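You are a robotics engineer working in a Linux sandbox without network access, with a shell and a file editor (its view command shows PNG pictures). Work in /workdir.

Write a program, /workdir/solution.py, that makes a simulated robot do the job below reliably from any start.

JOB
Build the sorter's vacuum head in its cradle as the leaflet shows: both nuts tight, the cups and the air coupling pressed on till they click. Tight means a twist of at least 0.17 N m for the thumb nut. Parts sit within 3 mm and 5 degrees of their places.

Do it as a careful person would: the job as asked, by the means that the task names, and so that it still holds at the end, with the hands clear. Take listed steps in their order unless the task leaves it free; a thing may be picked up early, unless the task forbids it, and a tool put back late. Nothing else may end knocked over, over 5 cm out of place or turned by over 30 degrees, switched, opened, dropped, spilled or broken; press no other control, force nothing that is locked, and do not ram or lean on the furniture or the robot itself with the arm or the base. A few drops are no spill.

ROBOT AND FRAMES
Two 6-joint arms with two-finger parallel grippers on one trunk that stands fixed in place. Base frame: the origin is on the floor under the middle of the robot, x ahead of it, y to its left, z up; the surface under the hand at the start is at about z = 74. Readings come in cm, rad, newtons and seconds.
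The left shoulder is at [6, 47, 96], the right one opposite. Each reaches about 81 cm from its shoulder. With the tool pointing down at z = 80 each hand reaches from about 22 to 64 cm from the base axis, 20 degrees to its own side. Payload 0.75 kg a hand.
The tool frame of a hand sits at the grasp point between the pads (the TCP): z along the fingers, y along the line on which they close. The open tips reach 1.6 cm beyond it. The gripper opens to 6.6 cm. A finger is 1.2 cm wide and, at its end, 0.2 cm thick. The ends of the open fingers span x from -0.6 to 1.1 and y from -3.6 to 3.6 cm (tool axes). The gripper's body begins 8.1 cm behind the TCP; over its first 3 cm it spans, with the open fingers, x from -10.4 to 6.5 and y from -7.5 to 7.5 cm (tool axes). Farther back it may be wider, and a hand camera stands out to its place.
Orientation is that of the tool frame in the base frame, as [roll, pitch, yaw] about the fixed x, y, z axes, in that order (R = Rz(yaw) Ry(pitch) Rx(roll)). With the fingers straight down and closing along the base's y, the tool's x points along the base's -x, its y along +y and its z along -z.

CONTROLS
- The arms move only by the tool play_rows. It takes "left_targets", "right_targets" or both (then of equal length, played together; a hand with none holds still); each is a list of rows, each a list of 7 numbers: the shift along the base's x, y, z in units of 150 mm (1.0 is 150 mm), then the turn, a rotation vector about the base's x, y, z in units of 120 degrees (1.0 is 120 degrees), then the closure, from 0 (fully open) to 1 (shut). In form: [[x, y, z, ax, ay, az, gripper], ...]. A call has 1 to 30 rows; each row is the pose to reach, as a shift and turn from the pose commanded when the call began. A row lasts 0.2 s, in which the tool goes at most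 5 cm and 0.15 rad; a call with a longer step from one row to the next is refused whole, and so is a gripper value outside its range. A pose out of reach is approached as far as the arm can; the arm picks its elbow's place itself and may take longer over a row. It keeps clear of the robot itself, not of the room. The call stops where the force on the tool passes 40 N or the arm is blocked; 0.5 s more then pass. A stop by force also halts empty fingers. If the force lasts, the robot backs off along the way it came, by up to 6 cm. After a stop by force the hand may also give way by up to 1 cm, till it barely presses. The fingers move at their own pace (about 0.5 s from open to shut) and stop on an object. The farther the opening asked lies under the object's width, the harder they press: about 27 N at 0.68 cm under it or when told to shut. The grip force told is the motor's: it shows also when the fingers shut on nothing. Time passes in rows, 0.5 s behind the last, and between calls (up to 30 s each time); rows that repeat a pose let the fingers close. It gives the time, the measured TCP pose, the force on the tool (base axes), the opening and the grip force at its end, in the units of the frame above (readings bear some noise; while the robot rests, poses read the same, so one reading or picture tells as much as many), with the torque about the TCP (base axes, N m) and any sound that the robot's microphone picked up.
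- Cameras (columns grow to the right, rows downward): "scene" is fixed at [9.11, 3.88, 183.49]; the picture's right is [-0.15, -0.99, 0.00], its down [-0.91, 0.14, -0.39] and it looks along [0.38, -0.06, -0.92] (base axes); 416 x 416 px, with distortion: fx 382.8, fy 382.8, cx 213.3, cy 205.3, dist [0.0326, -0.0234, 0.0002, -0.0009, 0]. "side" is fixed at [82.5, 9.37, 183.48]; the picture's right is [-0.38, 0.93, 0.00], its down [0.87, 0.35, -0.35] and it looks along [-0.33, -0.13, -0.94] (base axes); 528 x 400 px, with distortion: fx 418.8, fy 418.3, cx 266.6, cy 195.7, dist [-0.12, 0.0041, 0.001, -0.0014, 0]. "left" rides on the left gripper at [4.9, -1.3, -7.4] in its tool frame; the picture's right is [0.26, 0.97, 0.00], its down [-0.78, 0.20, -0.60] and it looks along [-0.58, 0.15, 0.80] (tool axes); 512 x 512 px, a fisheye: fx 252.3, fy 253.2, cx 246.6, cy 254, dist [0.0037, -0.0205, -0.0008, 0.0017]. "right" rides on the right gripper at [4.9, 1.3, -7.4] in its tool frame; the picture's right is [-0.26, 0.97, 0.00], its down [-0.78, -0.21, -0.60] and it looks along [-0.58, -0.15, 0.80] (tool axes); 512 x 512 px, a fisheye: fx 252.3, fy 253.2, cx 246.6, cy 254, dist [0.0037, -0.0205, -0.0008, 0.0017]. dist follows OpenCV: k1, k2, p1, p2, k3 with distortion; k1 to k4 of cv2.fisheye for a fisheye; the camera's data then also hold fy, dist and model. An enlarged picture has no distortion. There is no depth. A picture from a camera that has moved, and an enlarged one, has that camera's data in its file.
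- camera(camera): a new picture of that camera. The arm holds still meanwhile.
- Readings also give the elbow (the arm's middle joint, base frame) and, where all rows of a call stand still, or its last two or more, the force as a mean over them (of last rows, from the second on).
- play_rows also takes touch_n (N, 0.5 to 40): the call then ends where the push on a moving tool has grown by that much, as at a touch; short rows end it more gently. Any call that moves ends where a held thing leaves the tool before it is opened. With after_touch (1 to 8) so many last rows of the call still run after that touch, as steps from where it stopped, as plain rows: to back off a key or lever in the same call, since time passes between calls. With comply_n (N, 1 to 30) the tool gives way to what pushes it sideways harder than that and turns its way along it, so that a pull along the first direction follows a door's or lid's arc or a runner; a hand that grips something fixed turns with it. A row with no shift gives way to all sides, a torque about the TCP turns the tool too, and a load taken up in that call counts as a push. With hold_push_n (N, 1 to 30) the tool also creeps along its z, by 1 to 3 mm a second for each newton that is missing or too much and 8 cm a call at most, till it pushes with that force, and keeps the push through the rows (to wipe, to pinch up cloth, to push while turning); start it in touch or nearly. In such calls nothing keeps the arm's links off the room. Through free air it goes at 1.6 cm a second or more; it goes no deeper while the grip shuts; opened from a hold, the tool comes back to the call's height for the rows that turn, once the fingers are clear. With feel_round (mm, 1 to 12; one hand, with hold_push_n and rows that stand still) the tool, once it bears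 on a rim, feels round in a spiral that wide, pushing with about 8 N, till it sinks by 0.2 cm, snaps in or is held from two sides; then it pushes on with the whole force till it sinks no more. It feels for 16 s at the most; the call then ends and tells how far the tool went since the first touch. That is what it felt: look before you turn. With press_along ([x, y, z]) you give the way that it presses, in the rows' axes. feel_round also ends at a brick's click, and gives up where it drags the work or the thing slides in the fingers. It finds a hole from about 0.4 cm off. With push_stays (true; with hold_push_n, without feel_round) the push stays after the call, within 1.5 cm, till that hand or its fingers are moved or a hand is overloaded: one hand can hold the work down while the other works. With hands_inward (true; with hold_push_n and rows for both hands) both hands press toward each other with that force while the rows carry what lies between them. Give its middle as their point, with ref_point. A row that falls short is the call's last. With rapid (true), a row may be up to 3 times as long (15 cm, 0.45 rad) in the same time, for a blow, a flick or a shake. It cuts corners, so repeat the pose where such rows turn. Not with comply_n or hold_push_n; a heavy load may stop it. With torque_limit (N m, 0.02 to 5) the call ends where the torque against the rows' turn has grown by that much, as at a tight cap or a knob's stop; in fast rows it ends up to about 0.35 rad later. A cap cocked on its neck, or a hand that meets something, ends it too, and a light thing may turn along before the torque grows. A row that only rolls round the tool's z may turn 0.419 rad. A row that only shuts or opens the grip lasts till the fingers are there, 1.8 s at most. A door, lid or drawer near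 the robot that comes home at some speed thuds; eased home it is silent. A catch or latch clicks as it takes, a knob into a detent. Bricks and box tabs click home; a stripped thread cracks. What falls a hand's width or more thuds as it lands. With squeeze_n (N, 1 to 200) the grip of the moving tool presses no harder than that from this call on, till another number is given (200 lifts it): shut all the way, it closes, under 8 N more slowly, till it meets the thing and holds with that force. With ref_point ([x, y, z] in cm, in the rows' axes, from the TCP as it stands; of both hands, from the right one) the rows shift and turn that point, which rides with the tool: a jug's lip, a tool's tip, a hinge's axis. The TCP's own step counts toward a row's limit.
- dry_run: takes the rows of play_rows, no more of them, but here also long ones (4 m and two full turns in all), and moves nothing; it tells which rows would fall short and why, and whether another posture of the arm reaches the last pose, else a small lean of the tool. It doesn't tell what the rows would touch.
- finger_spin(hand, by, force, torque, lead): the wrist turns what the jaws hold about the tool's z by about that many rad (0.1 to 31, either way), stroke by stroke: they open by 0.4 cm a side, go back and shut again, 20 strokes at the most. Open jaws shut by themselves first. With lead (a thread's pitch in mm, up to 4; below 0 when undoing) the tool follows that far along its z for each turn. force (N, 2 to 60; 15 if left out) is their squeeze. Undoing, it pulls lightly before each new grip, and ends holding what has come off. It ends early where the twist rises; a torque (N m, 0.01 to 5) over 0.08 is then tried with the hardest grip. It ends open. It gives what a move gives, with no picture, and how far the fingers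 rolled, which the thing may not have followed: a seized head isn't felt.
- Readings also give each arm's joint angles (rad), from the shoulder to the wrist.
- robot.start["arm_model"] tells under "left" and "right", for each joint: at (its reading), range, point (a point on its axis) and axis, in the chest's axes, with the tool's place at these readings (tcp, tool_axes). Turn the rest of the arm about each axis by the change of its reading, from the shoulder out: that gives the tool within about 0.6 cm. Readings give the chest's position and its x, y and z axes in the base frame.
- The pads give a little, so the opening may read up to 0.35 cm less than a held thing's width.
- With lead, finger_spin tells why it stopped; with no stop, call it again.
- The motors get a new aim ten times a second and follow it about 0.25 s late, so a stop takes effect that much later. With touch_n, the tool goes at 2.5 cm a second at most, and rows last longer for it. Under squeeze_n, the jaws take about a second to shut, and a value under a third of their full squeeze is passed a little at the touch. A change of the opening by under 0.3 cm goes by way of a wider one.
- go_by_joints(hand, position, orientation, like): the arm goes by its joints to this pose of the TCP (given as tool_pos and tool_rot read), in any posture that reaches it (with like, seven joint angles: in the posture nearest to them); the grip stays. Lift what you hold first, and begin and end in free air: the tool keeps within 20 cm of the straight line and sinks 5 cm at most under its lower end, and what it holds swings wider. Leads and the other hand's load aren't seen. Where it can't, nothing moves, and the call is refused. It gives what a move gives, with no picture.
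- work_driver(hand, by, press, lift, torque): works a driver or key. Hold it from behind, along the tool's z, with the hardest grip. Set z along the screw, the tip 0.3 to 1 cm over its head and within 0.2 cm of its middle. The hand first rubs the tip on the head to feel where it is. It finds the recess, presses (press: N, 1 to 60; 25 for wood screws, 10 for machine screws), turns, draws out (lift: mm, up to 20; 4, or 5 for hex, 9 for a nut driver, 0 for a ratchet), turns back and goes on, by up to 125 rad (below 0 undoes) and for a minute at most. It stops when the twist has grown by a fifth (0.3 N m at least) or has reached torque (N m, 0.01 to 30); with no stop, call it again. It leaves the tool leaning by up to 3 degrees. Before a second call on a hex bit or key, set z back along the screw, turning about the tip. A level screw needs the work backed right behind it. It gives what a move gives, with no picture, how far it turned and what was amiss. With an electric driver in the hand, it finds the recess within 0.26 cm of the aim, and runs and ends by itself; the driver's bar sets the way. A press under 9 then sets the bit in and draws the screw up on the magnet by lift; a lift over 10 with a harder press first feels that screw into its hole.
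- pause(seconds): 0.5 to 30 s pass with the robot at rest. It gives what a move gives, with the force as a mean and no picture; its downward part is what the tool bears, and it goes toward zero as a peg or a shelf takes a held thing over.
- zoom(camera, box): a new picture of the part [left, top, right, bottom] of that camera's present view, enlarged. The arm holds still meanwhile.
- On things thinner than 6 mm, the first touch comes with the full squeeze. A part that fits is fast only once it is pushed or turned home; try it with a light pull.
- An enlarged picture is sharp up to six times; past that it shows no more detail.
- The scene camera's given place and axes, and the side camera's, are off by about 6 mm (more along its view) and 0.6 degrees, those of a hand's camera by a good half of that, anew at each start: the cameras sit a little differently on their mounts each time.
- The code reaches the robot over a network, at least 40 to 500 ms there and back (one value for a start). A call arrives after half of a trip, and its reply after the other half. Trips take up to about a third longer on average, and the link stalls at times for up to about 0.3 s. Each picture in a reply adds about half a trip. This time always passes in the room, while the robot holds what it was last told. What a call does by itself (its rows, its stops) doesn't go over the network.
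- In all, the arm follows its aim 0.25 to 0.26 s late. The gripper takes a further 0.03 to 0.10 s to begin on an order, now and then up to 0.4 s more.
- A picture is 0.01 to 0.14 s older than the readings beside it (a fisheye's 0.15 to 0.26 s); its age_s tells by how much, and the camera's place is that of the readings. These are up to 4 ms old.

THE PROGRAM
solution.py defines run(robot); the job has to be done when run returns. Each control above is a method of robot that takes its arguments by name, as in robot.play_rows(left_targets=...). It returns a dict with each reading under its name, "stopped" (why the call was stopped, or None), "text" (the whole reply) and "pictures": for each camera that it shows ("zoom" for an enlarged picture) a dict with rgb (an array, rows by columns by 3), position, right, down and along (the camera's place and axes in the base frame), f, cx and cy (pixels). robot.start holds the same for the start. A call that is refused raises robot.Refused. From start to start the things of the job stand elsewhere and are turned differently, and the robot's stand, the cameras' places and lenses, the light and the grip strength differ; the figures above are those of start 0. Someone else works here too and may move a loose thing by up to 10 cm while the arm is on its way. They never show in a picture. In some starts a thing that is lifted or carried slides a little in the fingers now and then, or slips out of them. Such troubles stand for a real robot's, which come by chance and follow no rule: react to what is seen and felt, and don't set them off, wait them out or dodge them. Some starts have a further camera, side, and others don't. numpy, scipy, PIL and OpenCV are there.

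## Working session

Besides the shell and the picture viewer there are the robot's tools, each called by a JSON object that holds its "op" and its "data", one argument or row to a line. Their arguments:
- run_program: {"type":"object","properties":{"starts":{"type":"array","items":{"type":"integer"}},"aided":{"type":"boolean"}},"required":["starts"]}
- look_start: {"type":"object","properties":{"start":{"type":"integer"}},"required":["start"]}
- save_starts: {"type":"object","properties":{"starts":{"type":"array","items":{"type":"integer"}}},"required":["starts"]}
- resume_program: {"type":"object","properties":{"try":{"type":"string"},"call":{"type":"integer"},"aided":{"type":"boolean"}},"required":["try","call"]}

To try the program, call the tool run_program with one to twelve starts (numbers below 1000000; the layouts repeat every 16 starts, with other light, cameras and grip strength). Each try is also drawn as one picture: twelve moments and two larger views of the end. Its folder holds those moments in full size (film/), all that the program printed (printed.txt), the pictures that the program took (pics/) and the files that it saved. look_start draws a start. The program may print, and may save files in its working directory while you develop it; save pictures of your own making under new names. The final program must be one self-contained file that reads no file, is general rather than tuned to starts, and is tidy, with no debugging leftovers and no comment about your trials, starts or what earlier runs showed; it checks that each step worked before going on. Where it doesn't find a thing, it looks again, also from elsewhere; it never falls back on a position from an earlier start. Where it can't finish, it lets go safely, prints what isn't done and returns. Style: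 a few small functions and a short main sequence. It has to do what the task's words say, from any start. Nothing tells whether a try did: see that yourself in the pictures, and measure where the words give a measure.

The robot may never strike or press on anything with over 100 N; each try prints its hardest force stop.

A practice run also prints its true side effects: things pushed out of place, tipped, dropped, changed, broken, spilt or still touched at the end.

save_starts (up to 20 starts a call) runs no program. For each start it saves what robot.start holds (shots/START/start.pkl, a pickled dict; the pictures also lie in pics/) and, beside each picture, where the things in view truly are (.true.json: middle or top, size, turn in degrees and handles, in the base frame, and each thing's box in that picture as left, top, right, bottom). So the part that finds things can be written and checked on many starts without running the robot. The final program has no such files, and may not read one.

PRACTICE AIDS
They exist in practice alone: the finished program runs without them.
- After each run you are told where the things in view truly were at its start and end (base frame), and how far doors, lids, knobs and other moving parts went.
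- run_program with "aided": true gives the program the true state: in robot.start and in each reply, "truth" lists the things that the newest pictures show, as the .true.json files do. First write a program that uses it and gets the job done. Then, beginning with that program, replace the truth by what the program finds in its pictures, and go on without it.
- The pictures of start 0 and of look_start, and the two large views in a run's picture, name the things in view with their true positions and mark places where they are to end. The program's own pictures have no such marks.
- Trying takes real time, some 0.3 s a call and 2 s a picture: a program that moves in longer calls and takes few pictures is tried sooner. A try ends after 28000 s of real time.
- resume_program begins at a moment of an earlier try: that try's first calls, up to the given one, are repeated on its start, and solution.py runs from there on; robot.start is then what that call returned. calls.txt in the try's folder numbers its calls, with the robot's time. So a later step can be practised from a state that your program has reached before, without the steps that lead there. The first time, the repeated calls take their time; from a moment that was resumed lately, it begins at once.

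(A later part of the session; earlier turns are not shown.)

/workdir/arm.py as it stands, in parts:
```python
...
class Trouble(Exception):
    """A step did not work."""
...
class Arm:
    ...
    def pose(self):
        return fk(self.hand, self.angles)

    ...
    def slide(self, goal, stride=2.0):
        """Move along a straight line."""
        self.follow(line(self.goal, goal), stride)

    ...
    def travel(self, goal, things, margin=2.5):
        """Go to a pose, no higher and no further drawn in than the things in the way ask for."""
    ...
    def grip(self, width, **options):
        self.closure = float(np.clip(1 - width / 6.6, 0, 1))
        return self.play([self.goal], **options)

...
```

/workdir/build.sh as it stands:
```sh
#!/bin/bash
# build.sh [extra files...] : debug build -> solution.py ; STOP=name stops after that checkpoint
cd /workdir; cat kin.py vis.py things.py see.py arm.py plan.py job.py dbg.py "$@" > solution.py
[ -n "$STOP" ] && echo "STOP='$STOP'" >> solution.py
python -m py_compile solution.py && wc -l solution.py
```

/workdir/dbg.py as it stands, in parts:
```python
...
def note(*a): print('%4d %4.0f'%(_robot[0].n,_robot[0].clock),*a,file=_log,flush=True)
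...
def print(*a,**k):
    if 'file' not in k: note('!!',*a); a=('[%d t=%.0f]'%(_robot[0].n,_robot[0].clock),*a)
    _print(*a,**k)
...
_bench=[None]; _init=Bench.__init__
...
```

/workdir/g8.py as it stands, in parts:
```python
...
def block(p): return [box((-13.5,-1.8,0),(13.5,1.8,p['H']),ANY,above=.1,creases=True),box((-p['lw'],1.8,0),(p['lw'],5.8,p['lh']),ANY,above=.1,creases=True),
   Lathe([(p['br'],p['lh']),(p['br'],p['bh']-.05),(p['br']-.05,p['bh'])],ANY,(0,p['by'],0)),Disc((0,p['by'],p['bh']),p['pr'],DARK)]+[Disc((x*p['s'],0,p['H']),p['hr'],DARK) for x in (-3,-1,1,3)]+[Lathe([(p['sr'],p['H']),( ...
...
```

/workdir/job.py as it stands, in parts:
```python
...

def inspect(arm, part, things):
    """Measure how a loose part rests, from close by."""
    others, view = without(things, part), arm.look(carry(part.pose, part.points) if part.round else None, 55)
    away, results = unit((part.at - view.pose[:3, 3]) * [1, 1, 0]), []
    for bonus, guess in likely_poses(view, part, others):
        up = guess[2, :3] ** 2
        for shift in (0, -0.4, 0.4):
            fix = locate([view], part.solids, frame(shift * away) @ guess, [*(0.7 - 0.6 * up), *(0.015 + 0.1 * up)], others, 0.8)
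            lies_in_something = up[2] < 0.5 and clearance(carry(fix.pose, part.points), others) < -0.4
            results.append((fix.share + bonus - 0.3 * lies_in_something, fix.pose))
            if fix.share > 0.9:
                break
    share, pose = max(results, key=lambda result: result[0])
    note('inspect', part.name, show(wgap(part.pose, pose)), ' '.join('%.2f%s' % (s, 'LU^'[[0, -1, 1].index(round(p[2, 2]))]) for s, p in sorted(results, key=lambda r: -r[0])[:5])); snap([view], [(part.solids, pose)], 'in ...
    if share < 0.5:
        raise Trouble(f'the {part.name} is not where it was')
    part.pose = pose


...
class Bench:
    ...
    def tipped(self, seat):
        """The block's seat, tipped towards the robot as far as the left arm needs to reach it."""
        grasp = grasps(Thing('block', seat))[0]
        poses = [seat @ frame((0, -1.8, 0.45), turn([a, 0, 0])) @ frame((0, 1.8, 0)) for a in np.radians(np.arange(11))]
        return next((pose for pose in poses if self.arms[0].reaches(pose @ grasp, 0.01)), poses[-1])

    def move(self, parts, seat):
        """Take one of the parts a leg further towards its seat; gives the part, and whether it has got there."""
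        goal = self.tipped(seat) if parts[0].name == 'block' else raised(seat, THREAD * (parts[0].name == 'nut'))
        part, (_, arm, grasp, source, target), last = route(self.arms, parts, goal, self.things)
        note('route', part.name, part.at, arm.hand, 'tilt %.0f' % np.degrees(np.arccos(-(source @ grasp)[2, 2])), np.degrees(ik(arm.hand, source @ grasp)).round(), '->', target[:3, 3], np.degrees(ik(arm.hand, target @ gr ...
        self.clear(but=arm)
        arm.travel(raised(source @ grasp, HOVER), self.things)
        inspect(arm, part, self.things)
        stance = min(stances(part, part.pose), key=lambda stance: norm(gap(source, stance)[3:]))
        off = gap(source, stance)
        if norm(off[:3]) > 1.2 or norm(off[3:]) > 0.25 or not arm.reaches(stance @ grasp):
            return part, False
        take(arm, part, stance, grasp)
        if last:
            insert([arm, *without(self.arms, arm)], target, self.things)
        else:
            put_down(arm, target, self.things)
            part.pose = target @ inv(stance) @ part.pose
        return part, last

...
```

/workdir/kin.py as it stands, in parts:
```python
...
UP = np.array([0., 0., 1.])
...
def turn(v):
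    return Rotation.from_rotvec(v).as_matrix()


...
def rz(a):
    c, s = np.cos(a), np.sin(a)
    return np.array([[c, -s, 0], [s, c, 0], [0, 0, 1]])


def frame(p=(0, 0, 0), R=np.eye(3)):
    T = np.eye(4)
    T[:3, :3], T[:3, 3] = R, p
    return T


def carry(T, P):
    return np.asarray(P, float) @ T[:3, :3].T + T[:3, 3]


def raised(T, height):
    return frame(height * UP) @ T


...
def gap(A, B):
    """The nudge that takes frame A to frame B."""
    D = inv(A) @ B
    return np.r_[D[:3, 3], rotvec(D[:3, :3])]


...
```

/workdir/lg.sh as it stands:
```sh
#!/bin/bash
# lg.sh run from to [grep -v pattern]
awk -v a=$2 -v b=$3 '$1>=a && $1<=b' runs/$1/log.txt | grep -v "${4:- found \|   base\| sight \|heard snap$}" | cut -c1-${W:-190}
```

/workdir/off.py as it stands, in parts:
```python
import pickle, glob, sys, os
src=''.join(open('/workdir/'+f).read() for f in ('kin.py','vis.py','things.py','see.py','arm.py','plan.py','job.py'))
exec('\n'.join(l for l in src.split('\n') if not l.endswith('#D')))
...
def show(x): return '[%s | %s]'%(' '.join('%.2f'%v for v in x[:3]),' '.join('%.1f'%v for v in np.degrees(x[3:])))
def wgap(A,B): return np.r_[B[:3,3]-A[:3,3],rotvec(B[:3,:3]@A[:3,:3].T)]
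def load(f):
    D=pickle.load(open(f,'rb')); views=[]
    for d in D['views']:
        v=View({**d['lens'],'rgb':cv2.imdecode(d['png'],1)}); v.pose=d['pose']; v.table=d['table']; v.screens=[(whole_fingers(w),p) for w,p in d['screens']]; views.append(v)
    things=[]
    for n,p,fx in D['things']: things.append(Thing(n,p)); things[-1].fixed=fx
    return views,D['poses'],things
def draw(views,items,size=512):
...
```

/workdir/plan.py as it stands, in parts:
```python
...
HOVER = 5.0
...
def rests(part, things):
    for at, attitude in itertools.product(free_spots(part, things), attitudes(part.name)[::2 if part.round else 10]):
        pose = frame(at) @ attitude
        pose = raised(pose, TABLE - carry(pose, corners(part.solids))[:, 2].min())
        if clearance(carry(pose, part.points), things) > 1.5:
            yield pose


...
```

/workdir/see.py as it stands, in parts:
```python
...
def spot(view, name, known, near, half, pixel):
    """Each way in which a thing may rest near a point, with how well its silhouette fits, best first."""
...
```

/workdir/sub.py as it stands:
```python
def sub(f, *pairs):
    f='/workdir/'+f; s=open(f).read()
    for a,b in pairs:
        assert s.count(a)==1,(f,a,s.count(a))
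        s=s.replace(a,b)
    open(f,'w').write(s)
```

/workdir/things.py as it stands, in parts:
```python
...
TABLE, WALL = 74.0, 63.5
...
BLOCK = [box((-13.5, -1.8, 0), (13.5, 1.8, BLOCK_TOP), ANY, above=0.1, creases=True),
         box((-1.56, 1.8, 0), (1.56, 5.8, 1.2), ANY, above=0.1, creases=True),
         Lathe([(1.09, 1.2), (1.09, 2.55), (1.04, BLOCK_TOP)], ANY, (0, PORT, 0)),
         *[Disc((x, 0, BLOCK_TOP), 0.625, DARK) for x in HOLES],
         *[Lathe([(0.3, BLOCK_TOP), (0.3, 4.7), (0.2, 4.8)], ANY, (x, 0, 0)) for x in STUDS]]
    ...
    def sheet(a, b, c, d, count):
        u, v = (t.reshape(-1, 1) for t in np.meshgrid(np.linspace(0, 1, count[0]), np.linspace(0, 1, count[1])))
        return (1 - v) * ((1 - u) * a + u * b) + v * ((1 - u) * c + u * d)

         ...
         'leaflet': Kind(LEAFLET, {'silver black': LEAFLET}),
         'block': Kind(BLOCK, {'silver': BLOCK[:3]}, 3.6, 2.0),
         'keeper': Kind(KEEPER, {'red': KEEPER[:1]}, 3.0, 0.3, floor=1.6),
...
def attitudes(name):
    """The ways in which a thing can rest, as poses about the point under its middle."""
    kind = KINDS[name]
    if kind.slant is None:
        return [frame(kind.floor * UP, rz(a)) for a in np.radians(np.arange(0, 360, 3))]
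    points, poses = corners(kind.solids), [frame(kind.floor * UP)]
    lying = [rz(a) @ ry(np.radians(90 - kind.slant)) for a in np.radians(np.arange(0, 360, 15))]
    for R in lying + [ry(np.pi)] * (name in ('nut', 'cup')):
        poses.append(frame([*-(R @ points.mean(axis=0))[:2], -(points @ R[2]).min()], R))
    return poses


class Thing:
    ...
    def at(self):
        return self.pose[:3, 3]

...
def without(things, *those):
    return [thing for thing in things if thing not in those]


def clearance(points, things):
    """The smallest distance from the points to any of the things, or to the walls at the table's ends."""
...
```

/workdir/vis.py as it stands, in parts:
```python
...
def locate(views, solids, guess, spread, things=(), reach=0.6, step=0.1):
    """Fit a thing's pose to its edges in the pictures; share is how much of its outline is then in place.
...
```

```bash
cd /workdir && for s in 1 13 21 12 18 7; do echo "-- $s"; W=150 ./lg.sh 037_start$s 44 100 ' found \|   base\| sight \|furnish\|times\|== done\| shut \|cradle'; done
```

```text
-- 1
  46   82 route block [37.25 12.75 74.  ] left tilt 40 [-31.  56.  66. -32.  84. -44.] -> [56.81  0.45 75.67] [ -31.   68.   39.  -40.   56. -103.] Tr
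  48  103 inspect block [0.20 -0.45 -0.09 | -0.0 0.0 0.8] 0.97^
  52  110 down l [0.09 -0.02 0.02 | 0.0 -0.3 0.1] F [-5  3  3] w 4.99 
  58  124 line_up 0.92 [0.00 0.15 0.06 | -0.0 0.0 0.0]
  60  128 near l [-0.21 0.19 -0.11 | 0.0 0.1 0.1] F [-14  -3  -1] w 3.6 
  62  132 pressed l [0.22 0.07 -0.29 | -0.3 -1.2 0.0] F [17  3 -4] w 3.6 
  68  138 seated block 0.94 [0.05 -0.05 -0.01 | 0.1 -0.1 -0.1]
-- 13
  47   69 route block [41.75 18.5  74.  ] left tilt 0 [-38.  37.  92.   0.  50. -41.] -> [39. 31. 74.] [-26.  25. 116.  -0.  38.  64.] False 6.1
  49   81 inspect block [-0.21 -0.47 -0.04 | -0.4 0.3 0.6] 1.00^
  53   86 down l [-0.24 0.04 -0.05 | 0.3 0.5 0.1] F [-3  3  6] w 5.01 
  58   95 put l [0.11 0.08 -0.04 | 0.0 -0.3 0.1] F [1 0 0] w 3.57 
  62   99 route block [39. 31. 74.] left tilt 40 [ -0.  31. 125. -64.  46. -36.] -> [56.39 -0.18 75.7 ] [ -32.   67.   41.  -40.   54. -102.] True 4.4
  65  108 inspect block [0.07 -0.22 -0.12 | -0.2 0.2 0.4] 1.00^
  69  112 down l [0.22 0.03 0.14 | 0.1 -0.5 0.1] F [-2  2  5] w 4.95 
  75  124 line_up 0.86 [-0.08 -0.07 -0.02 | 0.6 0.3 -0.2]
  77  127 near l [-0.27 -0.04 -0.17 | -0.1 0.3 -0.3] F [-14  -2  -2] w 3.58 
  79  130 pressed l [0.15 0.18 -0.21 | -0.3 -0.9 -0.1] F [ 1  0 -3] w 3.58 
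  85  134 seated block 0.92 [-0.06 0.01 -0.00 | -0.2 0.1 -0.0]
-- 21
  47   84 route block [42.75 29.5  74.  ] left tilt 0 [-26.  30. 107.   0.  43.  94.] -> [33.  9. 74.] [-54.  38.  90.  -0.  51. -84.] False 6.1
  49  107 inspect block [0.44 -0.12 0.00 | -0.1 -0.3 1.1] 0.99^
  53  114 down l [-0.06 -0.06 -0.12 | -0.0 0.4 0.1] F [0 0 3] w 4.99 
  59  128 put l [-0.04 -0.02 -0.01 | -0.4 -0.2 0.0] F [1 1 4] w 3.58 
  63  134 route block [33.  9. 74.] left tilt 40 [-36.  51.  77. -38.  74. -48.] -> [57.13  0.45 75.7 ] [ -31.   68.   40.  -40.   54. -102.] True 4.4
  65  137 inspect block [0.01 0.03 0.02 | 0.2 0.1 0.0] 1.02^
  69  144 down l [0.38 -0.17 0.21 | -0.3 -1.1 0.2] F [1 0 2] w 4.97 
  75  157 line_up 0.90 [-0.21 -0.08 -0.50 | 0.8 7.0 0.1]
  78  163 line_up 0.92 [0.00 -0.06 0.03 | -0.1 -0.1 0.1]
  80  168 near l [-0.13 0.22 -0.02 | 0.1 0.1 0.4] F [-14  -3  -1] w 3.58 
  82  172 pressed l [0.16 -0.06 -0.40 | -0.6 -0.7 -0.0] F [-1  1 -4] w 3.58 
  88  178 seated block 0.94 [0.07 -0.06 -0.02 | -0.0 -0.0 -0.0]
-- 12
  46   74 route block [39.25 38.25 74.  ] left tilt 0 [-14.  23. 121.   0.  36. -38.] -> [33.  9. 74.] [-55.  38.  91.  -0.  51.  95.] False 6.3
  48   90 inspect block [0.58 -0.06 -0.05 | -0.4 0.2 -0.7] 1.01^
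  52   95 down l [0.02 -0.01 -0.03 | 0.0 0.0 -0.2] F [ 1 -1  2] w 5.0 
  58  109 put l [-0.19 0.11 0.01 | 0.2 0.1 -0.4] F [-6  6  5] w 3.57 
  62  114 route block [33.  9. 74.] left tilt 40 [-36.  51.  77. -38.  74. -48.] -> [56.58 -0.47 75.7 ] [ -32.   69.   37.  -40.   55. -103.] True 4.6
  65  123 inspect block [-0.20 0.05 0.04 | 0.1 0.2 -0.5] 0.97^
  69  129 down l [0.07 0.06 0.04 | 0.1 -0.2 0.1] F [-7  4  3] w 4.98 
  75  141 line_up 0.92 [0.07 0.12 -0.08 | 0.1 0.4 -0.1]
  77  145 near l [-0.07 0.15 -0.01 | -0.2 -0.2 0.1] F [-16  -4  -2] w 3.59 
  79  148 pressed l [0.26 0.05 -0.34 | -0.5 -1.6 -0.2] F [ 0  0 -4] w 3.59 
  85  153 seated block 0.95 [0.06 -0.05 0.01 | -0.1 -0.0 -0.1]
-- 18
  46   70 route block [45. 10. 74.] left tilt 40 [-26.  50.  80. -49.  58. -65.] -> [56.8  -0.66 75.74] [ -33.   68.   38.  -39.   54. -103.] True 4.6
  48   86 inspect block [0.19 -0.13 0.03 | -0.3 0.2 0.2] 1.03^
  52   90 down l [0.15 -0.09 0.01 | -0.1 -0.1 0.4] F [-3  2  1] w 5.0 
  58  101 line_up 0.77 [-0.06 -0.02 -0.30 | -0.4 1.2 0.2]
  60  104 near l [-0.13 0.04 -0.00 | 0.1 -0.1 -0.2] F [-13  -3  -1] w 3.59 
  62  108 pressed l [0.06 0.04 -0.39 | -0.3 -0.6 -0.5] F [-10  -3  -3] w 3.59 
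  68  112 seated block 0.92 [-0.10 -0.07 0.03 | -0.1 -0.1 -0.1]
-- 7
  46   73 route block [41.75 41.75 74.  ] left tilt 0 [ -9.  25. 117.  -0.  38.  30.] -> [33.  6. 74.] [-57.  42.  83.  -0.  55.  93.] False 6.1
  48   89 inspect block [-0.02 -0.01 -0.12 | -0.3 0.4 -1.6] 1.03^
  52   94 down l [0.02 -0.01 -0.02 | 0.1 0.2 0.2] F [0 0 3] w 5.01 
  57  105 put l [0.01 0.03 0.05 | 0.1 -0.1 -0.2] F [0 2 4] w 3.58 
  61  110 route block [33.  6. 74.] left tilt 40 [-39.  54.  70. -38.  76. -52.] -> [56.86  0.32 75.7 ] [ -32.   67.   40.  -40.   55. -102.] True 4.4
  64  119 inspect block [-0.06 0.00 0.03 | -0.1 0.3 -0.2] 1.00^
  68  125 down l [-0.03 0.05 -0.07 | -0.0 0.0 0.0] F [-6  4  3] w 4.97 
  74  137 line_up 0.87 [0.03 0.14 -0.05 | 0.1 0.3 -0.0]
  76  141 near l [-0.07 0.12 -0.14 | 0.2 -0.2 0.0] F [-14  -3  -2] w 3.59 
  78  145 pressed l [0.12 0.16 -0.33 | -0.2 -1.0 -0.2] F [-1  1 -3] w 3.59 
  84  149 seated block 0.92 [-0.09 -0.06 -0.01 | 0.2 -0.1 -0.1]
```

```bash
cd /workdir && python - <<'E'
from sub import sub
sub('things.py',("3.6, 2.0),","3.6, 1.9),"),
("""        return [frame(kind.floor * UP, rz(a)) for a in np.radians(np.arange(0, 360, 3))]
""","""        ways = [frame(kind.floor * UP)] + [frame((0, 1.3, 1.8), turn([np.pi / 2, 0, 0]))] * (name == 'block')
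        return [frame(R=rz(a)) @ way for way in ways for a in np.radians(np.arange(0, 360, 3))]
"""))
sub('plan.py',("""        if clearance(carry(pose, part.points), things) > 1.5:
""","""        if (part.round or pose[2, 2] > 0.9) and clearance(carry(pose, part.points), things) > 1.5:
"""))
E
grep -A3 'start 21\|truly' runs/036_start21/printed.txt | head -5; cat > /tmp/t.py <<'E'
exec(open('/workdir/off.py').read())
import time
ims=[]
for f in ('036_start21/o0089','036_start21/o0162','036_start21/o0050'):
    views,poses,things=load('runs/%s_inspect.pkl'%f); part=[t for t in things if t.name=='block'][0]; others=without(things,part); view=views[0]
    t0=time.time(); fits=spot(view,'block',others,part.middle,3,0.2); print(f,part.at,'%.1fs'%(time.time()-t0))
    G=[]
    for sc,p in fits:
        if all(norm(gap(p,o)[3:])>0.5 for _,o in G) and len(G)<4: G.append((sc,p))
    best=None
    for sc,p in G:
        up=p[2,:3]**2; t0=time.time(); fix=locate([view],part.solids,p,[*(0.7-0.6*up),*(0.015+0.1*up)],others,0.8)
        print('  %.2f up %.0f yaw %.0f'%(sc,p[2,2],np.degrees(np.arctan2(p[1,0],p[0,0]))),p[:3,3],'share %.2f'%fix.share,show(wgap(p,fix.pose)),'%.1fs'%(time.time()-t0))
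        if best is None or fix.share>best.share: best=fix
    ims.append(draw([view],[(BLOCK,best.pose)]))
sheet(ims,3)
E
OMP_NUM_THREADS=1 python /tmp/t.py
```

```text
036_start21/o0089 [36.   22.25 74.  ] 0.5s
  0.76 up 0 yaw 39 [34.93 23.69 75.8 ] share 0.63 [0.08 -0.25 0.04 | 2.2 1.0 -0.3] 0.2s
  0.75 up 0 yaw -141 [36.56 21.67 75.8 ] share 0.91 [0.22 -0.24 0.00 | 0.2 0.2 -0.2] 0.1s
  0.65 up 1 yaw 39 [34.54 22.08 74.  ] share 0.39 [-0.06 -0.09 -0.04 | 0.5 -0.2 -0.3] 0.2s
  0.63 up 1 yaw -141 [34.54 22.28 74.  ] share 0.39 [0.08 -0.21 -0.01 | 0.0 -0.0 -0.3] 0.2s
036_start21/o0162 [35. 23. 74.] 0.4s
  0.53 up 1 yaw -144 [37.06 22.97 74.  ] share 0.31 [-0.08 0.02 -0.05 | 0.4 -0.3 0.8] 0.1s
  0.50 up 0 yaw -141 [37.07 21.16 75.8 ] share 0.51 [-0.33 0.15 0.09 | -2.0 -1.8 -0.2] 0.1s
  0.49 up 1 yaw 39 [37.06 22.17 74.  ] share 0.38 [-0.17 0.34 0.06 | 0.5 -0.9 -0.1] 0.1s
  0.47 up 0 yaw 39 [35.44 23.18 75.8 ] share 0.71 [-0.49 0.29 0.03 | 2.3 1.5 -0.1] 0.1s
036_start21/o0050 [43.   29.25 74.  ] 0.3s
  0.83 up 1 yaw 60 [43.1 29.2 74. ] share 0.94 [0.01 0.10 0.00 | 0.1 0.1 1.1] 0.1s
  0.74 up 1 yaw -120 [43.1 29.2 74. ] share 0.80 [0.01 0.10 -0.00 | 0.1 0.0 1.1] 0.1s
  0.54 up 0 yaw -120 [43.63 27.75 75.8 ] share 0.59 [-0.46 0.01 0.02 | 0.6 0.4 1.1] 0.1s
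  0.53 up 0 yaw 60 [42.38 30.25 75.8 ] share 0.50 [0.06 -0.03 -0.10 | 0.1 0.3 1.1] 0.1s
```

View /tmp/m.png

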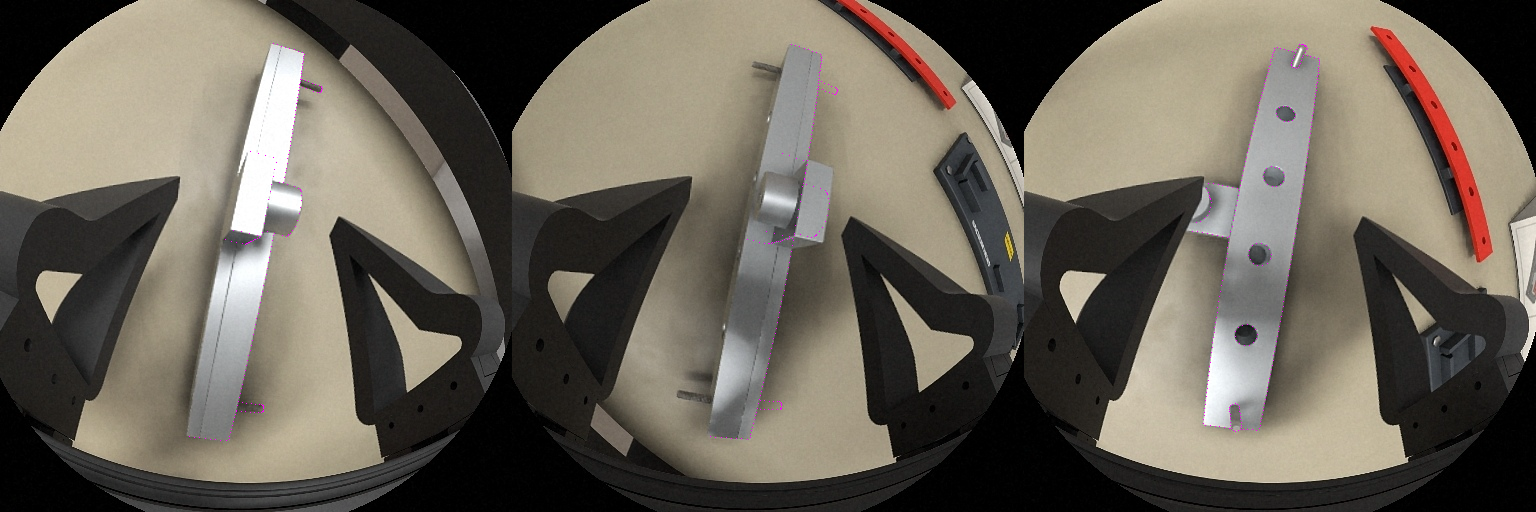

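```bash
cd /workdir && python - <<'E'
from sub import sub
sub('things.py',
("""        ways = [frame(kind.floor * UP)] + [frame((0, 1.3, 1.8), turn([np.pi / 2, 0, 0]))] * (name == 'block')
        return [frame(R=rz(a)) @ way for way in ways for a in np.radians(np.arange(0, 360, 3))]
""","""        return [frame(kind.floor * UP, rz(a)) for a in np.radians(np.arange(0, 360, 3))]
"""))
sub('plan.py',("""        if (part.round or pose[2, 2] > 0.9) and clearance(carry(pose, part.points), things) > 1.5:
""","""        if clearance(carry(pose, part.points), things) > 1.5:
"""))
sub('job.py',
('''def inspect(arm, part, things):''','''def tumbled(block):
    """How the block may lie after a fall: askew, on top of something, or on its back."""
    along = frame([*block.at[:2], TABLE + 1.5], rz(np.arctan2(block.pose[1, 0], block.pose[0, 0])))
    for end, roll, side, up in itertools.product((0, np.pi), (0, -0.4, 0.4, 1.57), np.arange(-2, 3) * 0.9, (0, 1.3, 2.6)):
        yield along @ frame(R=rz(end)) @ frame((0, side, up), turn([roll, 0, 0])) @ frame(-1.3 * UP)


def rolled(pose, angle):
    """The block's pose, tipped about its lower back edge."""
    return pose @ frame((0, -1.8, 0), turn([angle, 0, 0])) @ frame((0, 1.8, 0))


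def tip_upright(arm, block):
    """Push a block that lies on its back over by its lug."""
    arm.grip(0)
    for height, beside in ((9, 4.8), (5, 4.8), (5, -1.5), (11, -1.5)):
        arm.slide(frame(carry(block.pose, (0, height, beside)), arm.goal[:3, :3]))
    arm.grip(6.6)
    block.pose = rolled(block.pose, -np.pi / 2)


def inspect(arm, part, things):'''),
("""    share, pose = max(results, key=lambda result: result[0])
""","""    if part.name == 'block' and max(share for share, _ in results) < 0.88:
        fixes = [locate([view], BLOCK, guess, [1, 0.8, 0.8, 0.2, 0.06, 0.06], others, 0.8, 0.25) for guess in tumbled(part)]
        results += [(fix.share, fix.pose) for fix in fixes]
    share, pose = max(results, key=lambda result: result[0])
"""),
("""        poses = [seat @ frame((0, -1.8, 0.45), turn([a, 0, 0])) @ frame((0, 1.8, 0)) for a in np.radians(np.arange(11))]
""","""        poses = [rolled(raised(seat, 0.45), angle) for angle in np.radians(np.arange(11))]
"""),
("""        arm.travel(raised(source @ grasp, HOVER), self.things)
        inspect(arm, part, self.things)
""","""        arm.travel(raised(source @ grasp, HOVER + 3 * (part.name == 'block')), self.things)
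        inspect(arm, part, self.things)
        if part.name == 'block' and part.pose[2, 1] > 0.8:
            tip_upright(arm, part)
            return part, False
"""))
E
cat > drop.py <<'E'

# debug: let the block fall on purpose
_bring=bring; _dropped=[0]
DROPS={0:(-3,0,0),1:(-7,8,-20),2:(-1.2,1,3),3:(-5,2,-5),4:(-3.8,0,0),5:(-9,10,-40),6:(-2.3,5,-8)}
def bring(arm,pose,things):
    if arm.cargo.name=='block' and not _dropped[0] and pose[0,3]>52:
        _dropped[0]=1; key=int(open('/workdir/dropkey').read().split()[0]); rest=open('/workdir/dropkey').read().split()[1:]; open('/workdir/dropkey','w').write(' '.join(rest+[str(key)]))
        x,y,a=DROPS[key]; c=_bench[0].things[0].pose
        _bring(arm,frame([c[0,3]+x,c[1,3]+y,pose[2,3]],rz(np.radians(a))@c[:3,:3]),things); note('DROP',key,x,y,a)
        arm.grip(5); arm.grip(0); raise Trouble('dropped on purpose')
    _bring(arm,pose,things)
E
echo "0 1 2 3 4 5 6" > dropkey; STOP=block ./build.sh drop.py; cat > /tmp/t.py <<'E'
exec(open('/workdir/off.py').read())
import time
for f in ('036_start21/o0089','036_start21/o0162','036_start21/o0209','036_start21/o0050'):
    views,poses,things=load('runs/%s_inspect.pkl'%f); part=[t for t in things if t.name=='block'][0]; others=without(things,part); view=views[0]
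    t0=time.time(); fixes = sorted([locate([view], BLOCK, guess, [1, 0.8, 0.8, 0.2, 0.06, 0.06], others, 0.8, 0.25) for guess in tumbled(part)],key=lambda f:-f.share)
    print(f,'%.1fs'%(time.time()-t0))
    for x in fixes[:12:3]: print('  %.2f'%x.share,x.pose[:3,3],x.pose[2,:3],x.pose[:2,0])
E
OMP_NUM_THREADS=1 python /tmp/t.py
```

```text
1575 solution.py
036_start21/o0089 9.9s
  0.91 [36.79 21.43 75.81] [0. 1. 0.] [-0.78 -0.63]
  0.63 [36.44 21.64 75.72] [-0.02  0.97  0.24] [-0.78 -0.62]
  0.56 [38.16 20.03 76.03] [ 0.02  0.99 -0.14] [-0.78 -0.63]
  0.52 [34.55 24.2  75.91] [ 0.    1.   -0.06] [0.78 0.63]
036_start21/o0162 9.6s
  0.75 [36.72 21.29 76.09] [-0.01  1.   -0.09] [-0.78 -0.63]
  0.68 [34.96 23.5  75.86] [ 0.    1.   -0.05] [0.78 0.63]
  0.58 [34.48 23.72 75.57] [0.02 1.   0.09] [0.78 0.63]
  0.57 [36.26 21.11 77.85] [ 0.04  0.99 -0.09] [-0.78 -0.62]
036_start21/o0209 8.0s
  0.73 [36.72 21.26 76.14] [-0.01  1.   -0.1 ] [-0.78 -0.63]
  0.71 [34.98 23.52 75.86] [ 0.    1.   -0.05] [0.78 0.63]
  0.64 [36.39 21.21 77.82] [ 0.01  1.   -0.1 ] [-0.78 -0.63]
  0.54 [33.34 25.41 75.41] [ 0.02  1.   -0.02] [0.78 0.63]
036_start21/o0050 10.1s
  0.94 [43.09 29.31 74.  ] [0.   0.01 1.  ] [0.48 0.88]
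  0.94 [43.1  29.3  74.01] [0. 0. 1.] [0.48 0.88]
  0.93 [43.09 29.31 74.  ] [0.   0.01 1.  ] [0.48 0.88]
  0.83 [43.51 29.08 74.03] [-0.01 -0.19  0.98] [0.48 0.88]
```

```bash
cd /workdir && cat > /tmp/t.py <<'E'
exec(open('/workdir/off.py').read())
import time
ims=[]
for f in ('036_start21/o0089','036_start21/o0162','036_start21/o0209'):
    views,poses,things=load('runs/%s_inspect.pkl'%f); part=[t for t in things if t.name=='block'][0]; others=without(things,part); view=views[0]
    t0=time.time(); guesses=list(tumbled(part))
    for keep in (12,4,1):
        fixes = sorted([locate([view], BLOCK, guess, [1, 0.8, 0.8, 0.2, 0.06, 0.06], others, 0.8, 0.25) for guess in guesses],key=lambda f:-f.share)
        guesses=[f.pose for f in fixes[:keep]]
        print(f,'%.1fs'%(time.time()-t0),np.round([f.share for f in fixes[:8]],2))
    for x in fixes: print('  %.2f'%x.share,x.pose[:3,3],x.pose[2,:3],x.pose[:2,0])
    ims.append(draw([view],[(BLOCK,guesses[0])],700))
sheet(ims[1:],2)
E
OMP_NUM_THREADS=1 python /tmp/t.py
```

```text
036_start21/o0089 12.3s [0.91 0.91 0.9  0.63 0.6  0.56 0.56 0.54]
036_start21/o0089 13.5s [0.91 0.91 0.9  0.62 0.61 0.6  0.6  0.55]
036_start21/o0089 13.9s [0.91 0.91 0.91 0.62]
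  0.91 [36.79 21.43 75.81] [0. 1. 0.] [-0.78 -0.63]
  0.91 [36.79 21.43 75.81] [0. 1. 0.] [-0.78 -0.63]
  0.91 [36.79 21.43 75.81] [0. 1. 0.] [-0.78 -0.63]
  0.62 [36.61 21.79 75.66] [0.   0.97 0.24] [-0.78 -0.63]
036_start21/o0162 12.8s [0.75 0.74 0.7  0.68 0.68 0.58 0.58 0.57]
036_start21/o0162 14.0s [0.75 0.74 0.71 0.69 0.68 0.58 0.57 0.56]
036_start21/o0162 14.4s [0.74 0.74 0.68 0.68]
  0.74 [36.72 21.28 76.08] [-0.01  1.   -0.09] [-0.78 -0.63]
  0.74 [36.72 21.28 76.08] [-0.01  1.   -0.09] [-0.78 -0.63]
  0.68 [34.96 23.5  75.85] [ 0.    1.   -0.05] [0.78 0.63]
  0.68 [34.96 23.5  75.85] [ 0.    1.   -0.05] [0.78 0.63]
036_start21/o0209 9.1s [0.73 0.72 0.71 0.71 0.7  0.67 0.64 0.59]
036_start21/o0209 10.2s [0.72 0.72 0.72 0.71 0.71 0.66 0.66 0.57]
036_start21/o0209 10.5s [0.73 0.72 0.72 0.71]
  0.73 [36.72 21.26 76.13] [-0.01  1.   -0.1 ] [-0.78 -0.63]
  0.72 [36.72 21.27 76.13] [-0.01  1.   -0.1 ] [-0.78 -0.63]
  0.72 [36.72 21.26 76.12] [-0.01  0.99 -0.1 ] [-0.78 -0.63]
  0.71 [34.99 23.52 75.86] [ 0.    1.   -0.05] [0.78 0.63]
```

View /tmp/m.png

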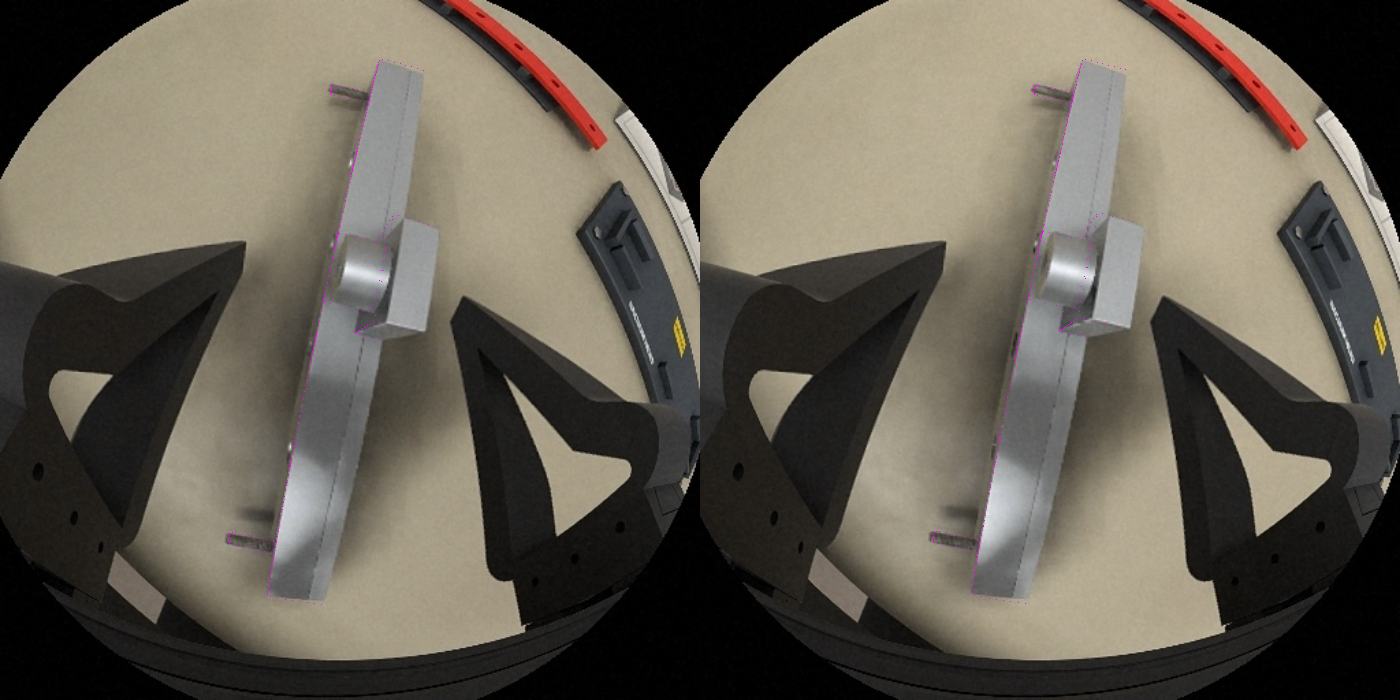

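```bash
cd /workdir && cat > drop.py <<'E'

# debug: let the block fall on purpose
def start_number(robot):
    return min(range(32),key=lambda s:norm(np.subtract(pickle.load(open('/workdir/shots/%d/start.pkl'%s,'rb'))['pictures']['scene']['position'],robot.start['pictures']['scene']['position'])))
_bring=bring; _dropped=[0]
DROPS={2:(-3,0,0),3:(-7,8,-20),4:(-1.2,1,3),8:(-5,2,-5),10:(-3.8,0,0),14:(-9,10,-40),1:(-2.3,5,-8)}
def bring(arm,pose,things):
    if arm.cargo.name=='block' and not _dropped[0] and pose[0,3]>52:
        _dropped[0]=1; key=start_number(_robot[0])
        x,y,a=DROPS[key]; c=_bench[0].things[0].pose
        _bring(arm,frame([c[0,3]+x,c[1,3]+y,pose[2,3]],rz(np.radians(a))@c[:3,:3]),things); note('DROP',key,x,y,a)
        arm.grip(5); arm.grip(0); raise Trouble('dropped on purpose')
    _bring(arm,pose,things)
E
STOP=block ./build.sh drop.py
```

```text
1577 solution.py
```

{"op": "run_program", "data": {
  "starts": [2,3,4,8,10,14]
}}

```text
start 2: the program ran to its end; ended at 460 s after 279 calls; force stops 0; side effects: none; picture: runs/038_start2/film.png
truly, at the start (base frame, cm): manifold block middle [47.0, 9.8, 76.4], turned -110.0 degrees; brass stem middle [63.0, -23.0, 77.3], turned -90.0 degrees; brass stem middle [63.0, -27.5, 77.3], turned -90.0 degrees; brass stem middle [63.0, -32.0, 77.3], turned -90.0 degrees; brass stem middle [63.0, -36.5, 77.3], turned -90.0 degrees; keeper plate middle [63.0, 33.0, 75.8], turned -90.0 degrees; suction cup middle [38.0, -9.0, 75.3], turned -85.0 degrees; suction cup middle [44.8, -44.4, 75.3], turned -17.0 degrees; suction cup middle [38.9, -26.4, 75.3], turned 99.0 degrees; suction cup middle [42.4, -18.0, 75.3], turned 173.0 degrees; thumb nut middle [55.3, -45.4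, 75.1], turned 47.0 degrees; thumb nut middle [56.3, -19.9, 75.1], turned -180.0 degrees; air coupling middle [56.2, -25.2, 76.1], turned 108.0 degrees
truly, at the end (base frame, cm): manifold block middle [51.9, -0.7, 77.7], turned -92.0 degrees; brass stem middle [63.0, -23.0, 77.3], turned -90.0 degrees; brass stem middle [63.0, -27.5, 77.3], turned -90.0 degrees; brass stem middle [63.0, -32.0, 77.3], turned -90.0 degrees; brass stem middle [63.0, -36.5, 77.3], turned -90.0 degrees; keeper plate middle [63.0, 33.0, 75.8], turned -90.0 degrees; suction cup middle [38.0, -9.0, 75.3], turned -85.0 degrees; suction cup middle [44.8, -44.4, 75.3], turned -17.0 degrees; suction cup middle [38.9, -26.4, 75.3], turned 99.0 degrees; suction cup middle [42.4, -18.0, 75.3], turned 173.0 degrees; thumb nut middle [55.3, -45.4, 75.1], turned 47.0 degrees; thumb nut middle [56.3, -19.9, 75.1], turned -180.0 degrees; air coupling middle [56.2, -25.2, 76.1], turned 108.0 degrees
[57 t=97] dropped on purpose; trying again
[87 t=131] no way to take the block to its place; trying again
[111 t=161] no way to take the block to its place; trying again
[153 t=228] no way to take the block to its place; trying again
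[195 t=306] no way to take the block to its place; trying again
[237 t=386] no way to take the block to its place; trying again
[279 t=460] The vacuum head is not finished: no way to take the block to its place.

start 3: the program ran to its end; ended at 497 s after 293 calls; force stops 0; side effects: none; picture: runs/038_start3/film.png
truly, at the start (base frame, cm): manifold block middle [42.4, 31.0, 76.4], turned -66.0 degrees; brass stem middle [63.0, -23.0, 77.3], turned -90.0 degrees; brass stem middle [63.0, -27.5, 77.3], turned -90.0 degrees; brass stem middle [63.0, -32.0, 77.3], turned -90.0 degrees; brass stem middle [63.0, -36.5, 77.3], turned -90.0 degrees; keeper plate middle [63.0, 33.0, 75.8], turned -90.0 degrees; suction cup middle [42.4, -5.2, 75.3], turned 123.0 degrees; suction cup middle [69.0, -16.0, 75.3], turned -117.0 degrees; suction cup middle [51.1, -1.8, 75.3], turned -162.0 degrees; suction cup middle [55.3, -42.3, 75.3], turned 101.0 degrees; thumb nut middle [55.6, -31.5, 75.1], turned -156.0 degrees; thumb nut middle [44.5, -42.0, 75.1], turned -74.0 degrees; air coupling middle [63.6, -49.9, 76.1], turned 63.0 degrees
truly, at the end (base frame, cm): manifold block middle [58.2, 3.5, 78.8], turned -101.0 degrees; brass stem middle [63.0, -23.0, 77.3], turned -90.0 degrees; brass stem middle [63.0, -27.5, 77.3], turned -90.0 degrees; brass stem middle [63.0, -32.0, 77.3], turned -90.0 degrees; brass stem middle [63.0, -36.5, 77.3], turned -90.0 degrees; keeper plate middle [63.0, 33.0, 75.8], turned -90.0 degrees; suction cup middle [42.4, -5.2, 75.3], turned 123.0 degrees; suction cup middle [69.0, -16.0, 75.3], turned -117.0 degrees; suction cup middle [51.1, -1.8, 75.3], turned -162.0 degrees; suction cup middle [55.3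, -42.3, 75.3], turned 101.0 degrees; thumb nut middle [55.6, -31.5, 75.1], turned -156.0 degrees; thumb nut middle [44.5, -42.0, 75.1], turned -74.0 degrees; air coupling middle [63.6, -49.9, 76.1], turned 63.0 degrees
[57 t=97] dropped on purpose; trying again
[95 t=166] the block slipped out of the fingers; trying again
[125 t=201] no way to take the block to its place; trying again
[167 t=269] no way to take the block to its place; trying again
[209 t=344] no way to take the block to its place; trying again
[251 t=420] no way to take the block to its place; trying again
[293 t=497] The vacuum head is not finished: no way to take the block to its place.

start 4: the program ran to its end; ended at 480 s after 258 calls; force stops 0; side effects: none; picture: runs/038_start4/film.png
truly, at the start (base frame, cm): manifold block middle [44.0, 20.1, 76.4], turned -160.0 degrees; brass stem middle [63.0, -23.0, 77.3], turned -90.0 degrees; brass stem middle [63.0, -27.5, 77.3], turned -90.0 degrees; brass stem middle [63.0, -32.0, 77.3], turned -90.0 degrees; brass stem middle [63.0, -36.5, 77.3], turned -90.0 degrees; keeper plate middle [63.0, 33.0, 75.8], turned -90.0 degrees; suction cup middle [46.5, -1.4, 75.3], turned -42.0 degrees; suction cup middle [51.8, -7.1, 75.3], turned 40.0 degrees; suction cup middle [44.5, -40.3, 75.3], turned 83.0 degrees; suction cup middle [42.0, -12.6, 75.3], turned -170.0 degrees; thumb nut middle [51.8, -35.8, 75.1], turned 129.0 degrees; thumb nut middle [37.7, -28.7, 75.1], turned -159.0 degrees; air coupling middle [56.0, -30.8, 76.1], turned 78.0 degrees
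truly, at the end (base frame, cm): manifold block middle [58.2, 1.1, 79.0], turned -84.0 degrees; brass stem middle [63.0, -23.0, 77.3], turned -90.0 degrees; brass stem middle [63.0, -27.5, 77.3], turned -90.0 degrees; brass stem middle [63.0, -32.0, 77.3], turned -90.0 degrees; brass stem middle [63.0, -36.5, 77.3], turned -90.0 degrees; keeper plate middle [63.0, 33.0, 75.8], turned -90.0 degrees; suction cup middle [46.5, -1.4, 75.3], turned -42.0 degrees; suction cup middle [51.8, -7.1, 75.3], turned 40.0 degrees; suction cup middle [44.5, -40.3, 75.3], turned 83.0 degrees; suction cup middle [42.0, -12.6, 75.3], turned -170.0 degrees; thumb nut middle [51.8, -35.8, 75.1], turned 129.0 degrees; thumb nut middle [37.7, -28.7, 75.1], turned -159.0 degrees; air coupling middle [56.0, -30.8, 76.1], turned 78.0 degrees
[57 t=108] dropped on purpose; trying again
[87 t=145] no way to take the block to its place; trying again
[111 t=178] no way to take the block to its place; trying again
[141 t=247] the left arm did not get there: out of reach; trying again
[178 t=318] the left arm did not get there: out of reach; trying again
[215 t=392] the left arm did not get there: out of reach; trying again
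[252 t=466] The vacuum head is not finished: the left arm did not get there: out of reach.

start 8: the program ran to its end; ended at 352 s after 175 calls; force stops 2, the hardest at 40 N; side effects: none; picture: runs/038_start8/film.png
truly, at the start (base frame, cm): manifold block middle [41.1, 41.1, 76.4], turned -115.0 degrees; brass stem middle [63.0, -23.0, 77.3], turned -90.0 degrees; brass stem middle [63.0, -27.5, 77.3], turned -90.0 degrees; brass stem middle [63.0, -32.0, 77.3], turned -90.0 degrees; brass stem middle [63.0, -36.5, 77.3], turned -90.0 degrees; keeper plate middle [63.0, 33.0, 75.8], turned -90.0 degrees; suction cup middle [70.3, -14.9, 75.3], turned 39.0 degrees; suction cup middle [48.8, -9.3, 75.3], turned 112.0 degrees; suction cup middle [40.3, -10.3, 75.3], turned -46.0 degrees; suction cup middle [43.7, -46.8, 75.3], turned -179.0 degrees; thumb nut middle [46.1, -39.0, 75.1], turned -25.0 degrees; thumb nut middle [67.8, -36.8, 75.1], turned 169.0 degrees; air coupling middle [45.7, -32.9, 76.1], turned -176.0 degrees
truly, at the end (base frame, cm): manifold block middle [58.9, 0.0, 77.6], turned -90.0 degrees; brass stem middle [63.0, -23.0, 77.3], turned -90.0 degrees; brass stem middle [63.0, -27.5, 77.3], turned -90.0 degrees; brass stem middle [63.0, -32.0, 77.3], turned -90.0 degrees; brass stem middle [63.0, -36.5, 77.3], turned -90.0 degrees; keeper plate middle [63.0, 33.0, 75.8], turned -90.0 degrees; suction cup middle [70.3, -14.9, 75.3], turned 39.0 degrees; suction cup middle [49.3, -3.3, 75.1], turned -88.0 degrees; suction cup middle [40.3, -10.3, 75.3], turned -46.0 degrees; suction cup middle [43.7, -46.8, 75.3], turned -179.0 degrees; thumb nut middle [46.1, -39.0, 75.1], turned -25.0 degrees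; thumb nut middle [67.8, -36.8, 75.1], turned 169.0 degrees; air coupling middle [45.7, -32.9, 76.1], turned -176.0 degrees
[57 t=118] dropped on purpose; trying again
[99 t=204] the left arm did not get there: stopped in row 4 (left hand): the force on the tool passed its limit at 40 N (the readings are from after the stop); the commanded pose is now the measured one; trying again
[102 t=208] the left arm did not get there: stopped in row 4 (left hand): the force on the tool passed its limit at 40 N (the readings are from after the stop); the commanded pose is now the measured one

start 10: the program ran to its end; ended at 460 s after 280 calls; force stops 0; side effects: none; picture: runs/038_start10/film.png
truly, at the start (base frame, cm): manifold block middle [43.7, 28.2, 76.4], turned -86.0 degrees; brass stem middle [63.0, -23.0, 77.3], turned -90.0 degrees; brass stem middle [63.0, -27.5, 77.3], turned -90.0 degrees; brass stem middle [63.0, -32.0, 77.3], turned -90.0 degrees; brass stem middle [63.0, -36.5, 77.3], turned -90.0 degrees; keeper plate middle [63.0, 33.0, 75.8], turned -90.0 degrees; suction cup middle [36.2, -15.4, 75.3], turned 95.0 degrees; suction cup middle [50.7, 2.2, 75.3], turned 87.0 degrees; suction cup middle [40.6, -4.5, 75.3], turned 146.0 degrees; suction cup middle [53.3, -24.9, 75.3], turned -172.0 degrees; thumb nut middle [46.8, -2.7, 75.1], turned -95.0 degrees; thumb nut middle [75.8, -27.8, 75.1], turned -164.0 degrees; air coupling middle [42.5, -39.0, 76.1], turned 16.0 degrees; leaflet middle [77.6, 6.1, 87.3], turned -92.0 degrees
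truly, at the end (base frame, cm): manifold block middle [54.9, -0.5, 78.7], turned -100.0 degrees; brass stem middle [63.0, -23.0, 77.3], turned -90.0 degrees; brass stem middle [63.0, -27.5, 77.3], turned -90.0 degrees; brass stem middle [63.0, -32.0, 77.3], turned -90.0 degrees; brass stem middle [63.0, -36.5, 77.3], turned -90.0 degrees; keeper plate middle [63.0, 33.0, 75.8], turned -90.0 degrees; suction cup middle [36.2, -15.4, 75.3], turned 95.0 degrees; suction cup middle [50.7, 2.2, 75.4], turned 86.0 degrees; suction cup middle [40.6, -4.5, 75.3], turned 146.0 degrees; suction cup middle [53.3, -24.9, 75.3], turned -172.0 degrees; thumb nut middle [46.8, -2.7, 75.1], turned -95.0 degrees; thumb nut middle [75.8, -27.8, 75.1], turned -164.0 degrees; air coupling middle [42.5, -39.0, 76.1], turned 16.0 degrees
[58 t=99] dropped on purpose; trying again
[88 t=133] no way to take the block to its place; trying again
[112 t=163] no way to take the block to its place; trying again
[154 t=230] no way to take the block to its place; trying again
[196 t=307] no way to take the block to its place; trying again
[238 t=386] no way to take the block to its place; trying again
[280 t=460] The vacuum head is not finished: no way to take the block to its place.

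start 14: the program ran to its end; ended at 191 s after 112 calls; force stops 0; side effects: none; picture: runs/038_start14/film.png
truly, at the start (base frame, cm): manifold block middle [39.6, 22.7, 76.4], turned -136.0 degrees; brass stem middle [63.0, -23.0, 77.3], turned -90.0 degrees; brass stem middle [63.0, -27.5, 77.3], turned -90.0 degrees; brass stem middle [63.0, -32.0, 77.3], turned -90.0 degrees; brass stem middle [63.0, -36.5, 77.3], turned -90.0 degrees; keeper plate middle [63.0, 33.0, 75.8], turned -90.0 degrees; suction cup middle [45.7, -48.5, 75.3], turned 15.0 degrees; suction cup middle [65.0, -13.7, 75.3], turned -78.0 degrees; suction cup middle [40.6, 6.9, 75.3], turned -76.0 degrees; suction cup middle [36.9, -39.2, 75.3], turned 80.0 degrees; thumb nut middle [47.3, -11.5, 75.1], turned -161.0 degrees; thumb nut middle [45.3, -38.1, 75.1], turned -73.0 degrees; air coupling middle [38.5, -11.2, 76.1], turned 47.0 degrees
truly, at the end (base frame, cm): manifold block middle [59.0, 0.0, 77.6], turned -90.0 degrees; brass stem middle [63.0, -23.0, 77.3], turned -90.0 degrees; brass stem middle [63.0, -27.5, 77.3], turned -90.0 degrees; brass stem middle [63.0, -32.0, 77.3], turned -90.0 degrees; brass stem middle [63.0, -36.5, 77.3], turned -90.0 degrees; keeper plate middle [63.0, 33.0, 75.8], turned -90.0 degrees; suction cup middle [45.7, -48.5, 75.3], turned 15.0 degrees; suction cup middle [65.0, -13.7, 75.3], turned -78.0 degrees; suction cup middle [40.7, 6.8, 75.3], turned -76.0 degrees; suction cup middle [36.9, -39.2, 75.3], turned 80.0 degrees; thumb nut middle [47.3, -11.5, 75.1], turned -161.0 degrees; thumb nut middle [45.3, -38.1, 75.1], turned -73.0 degrees; air coupling middle [38.5, -11.2, 76.1], turned 47.0 degrees
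[58 t=101] dropped on purpose; trying again
```

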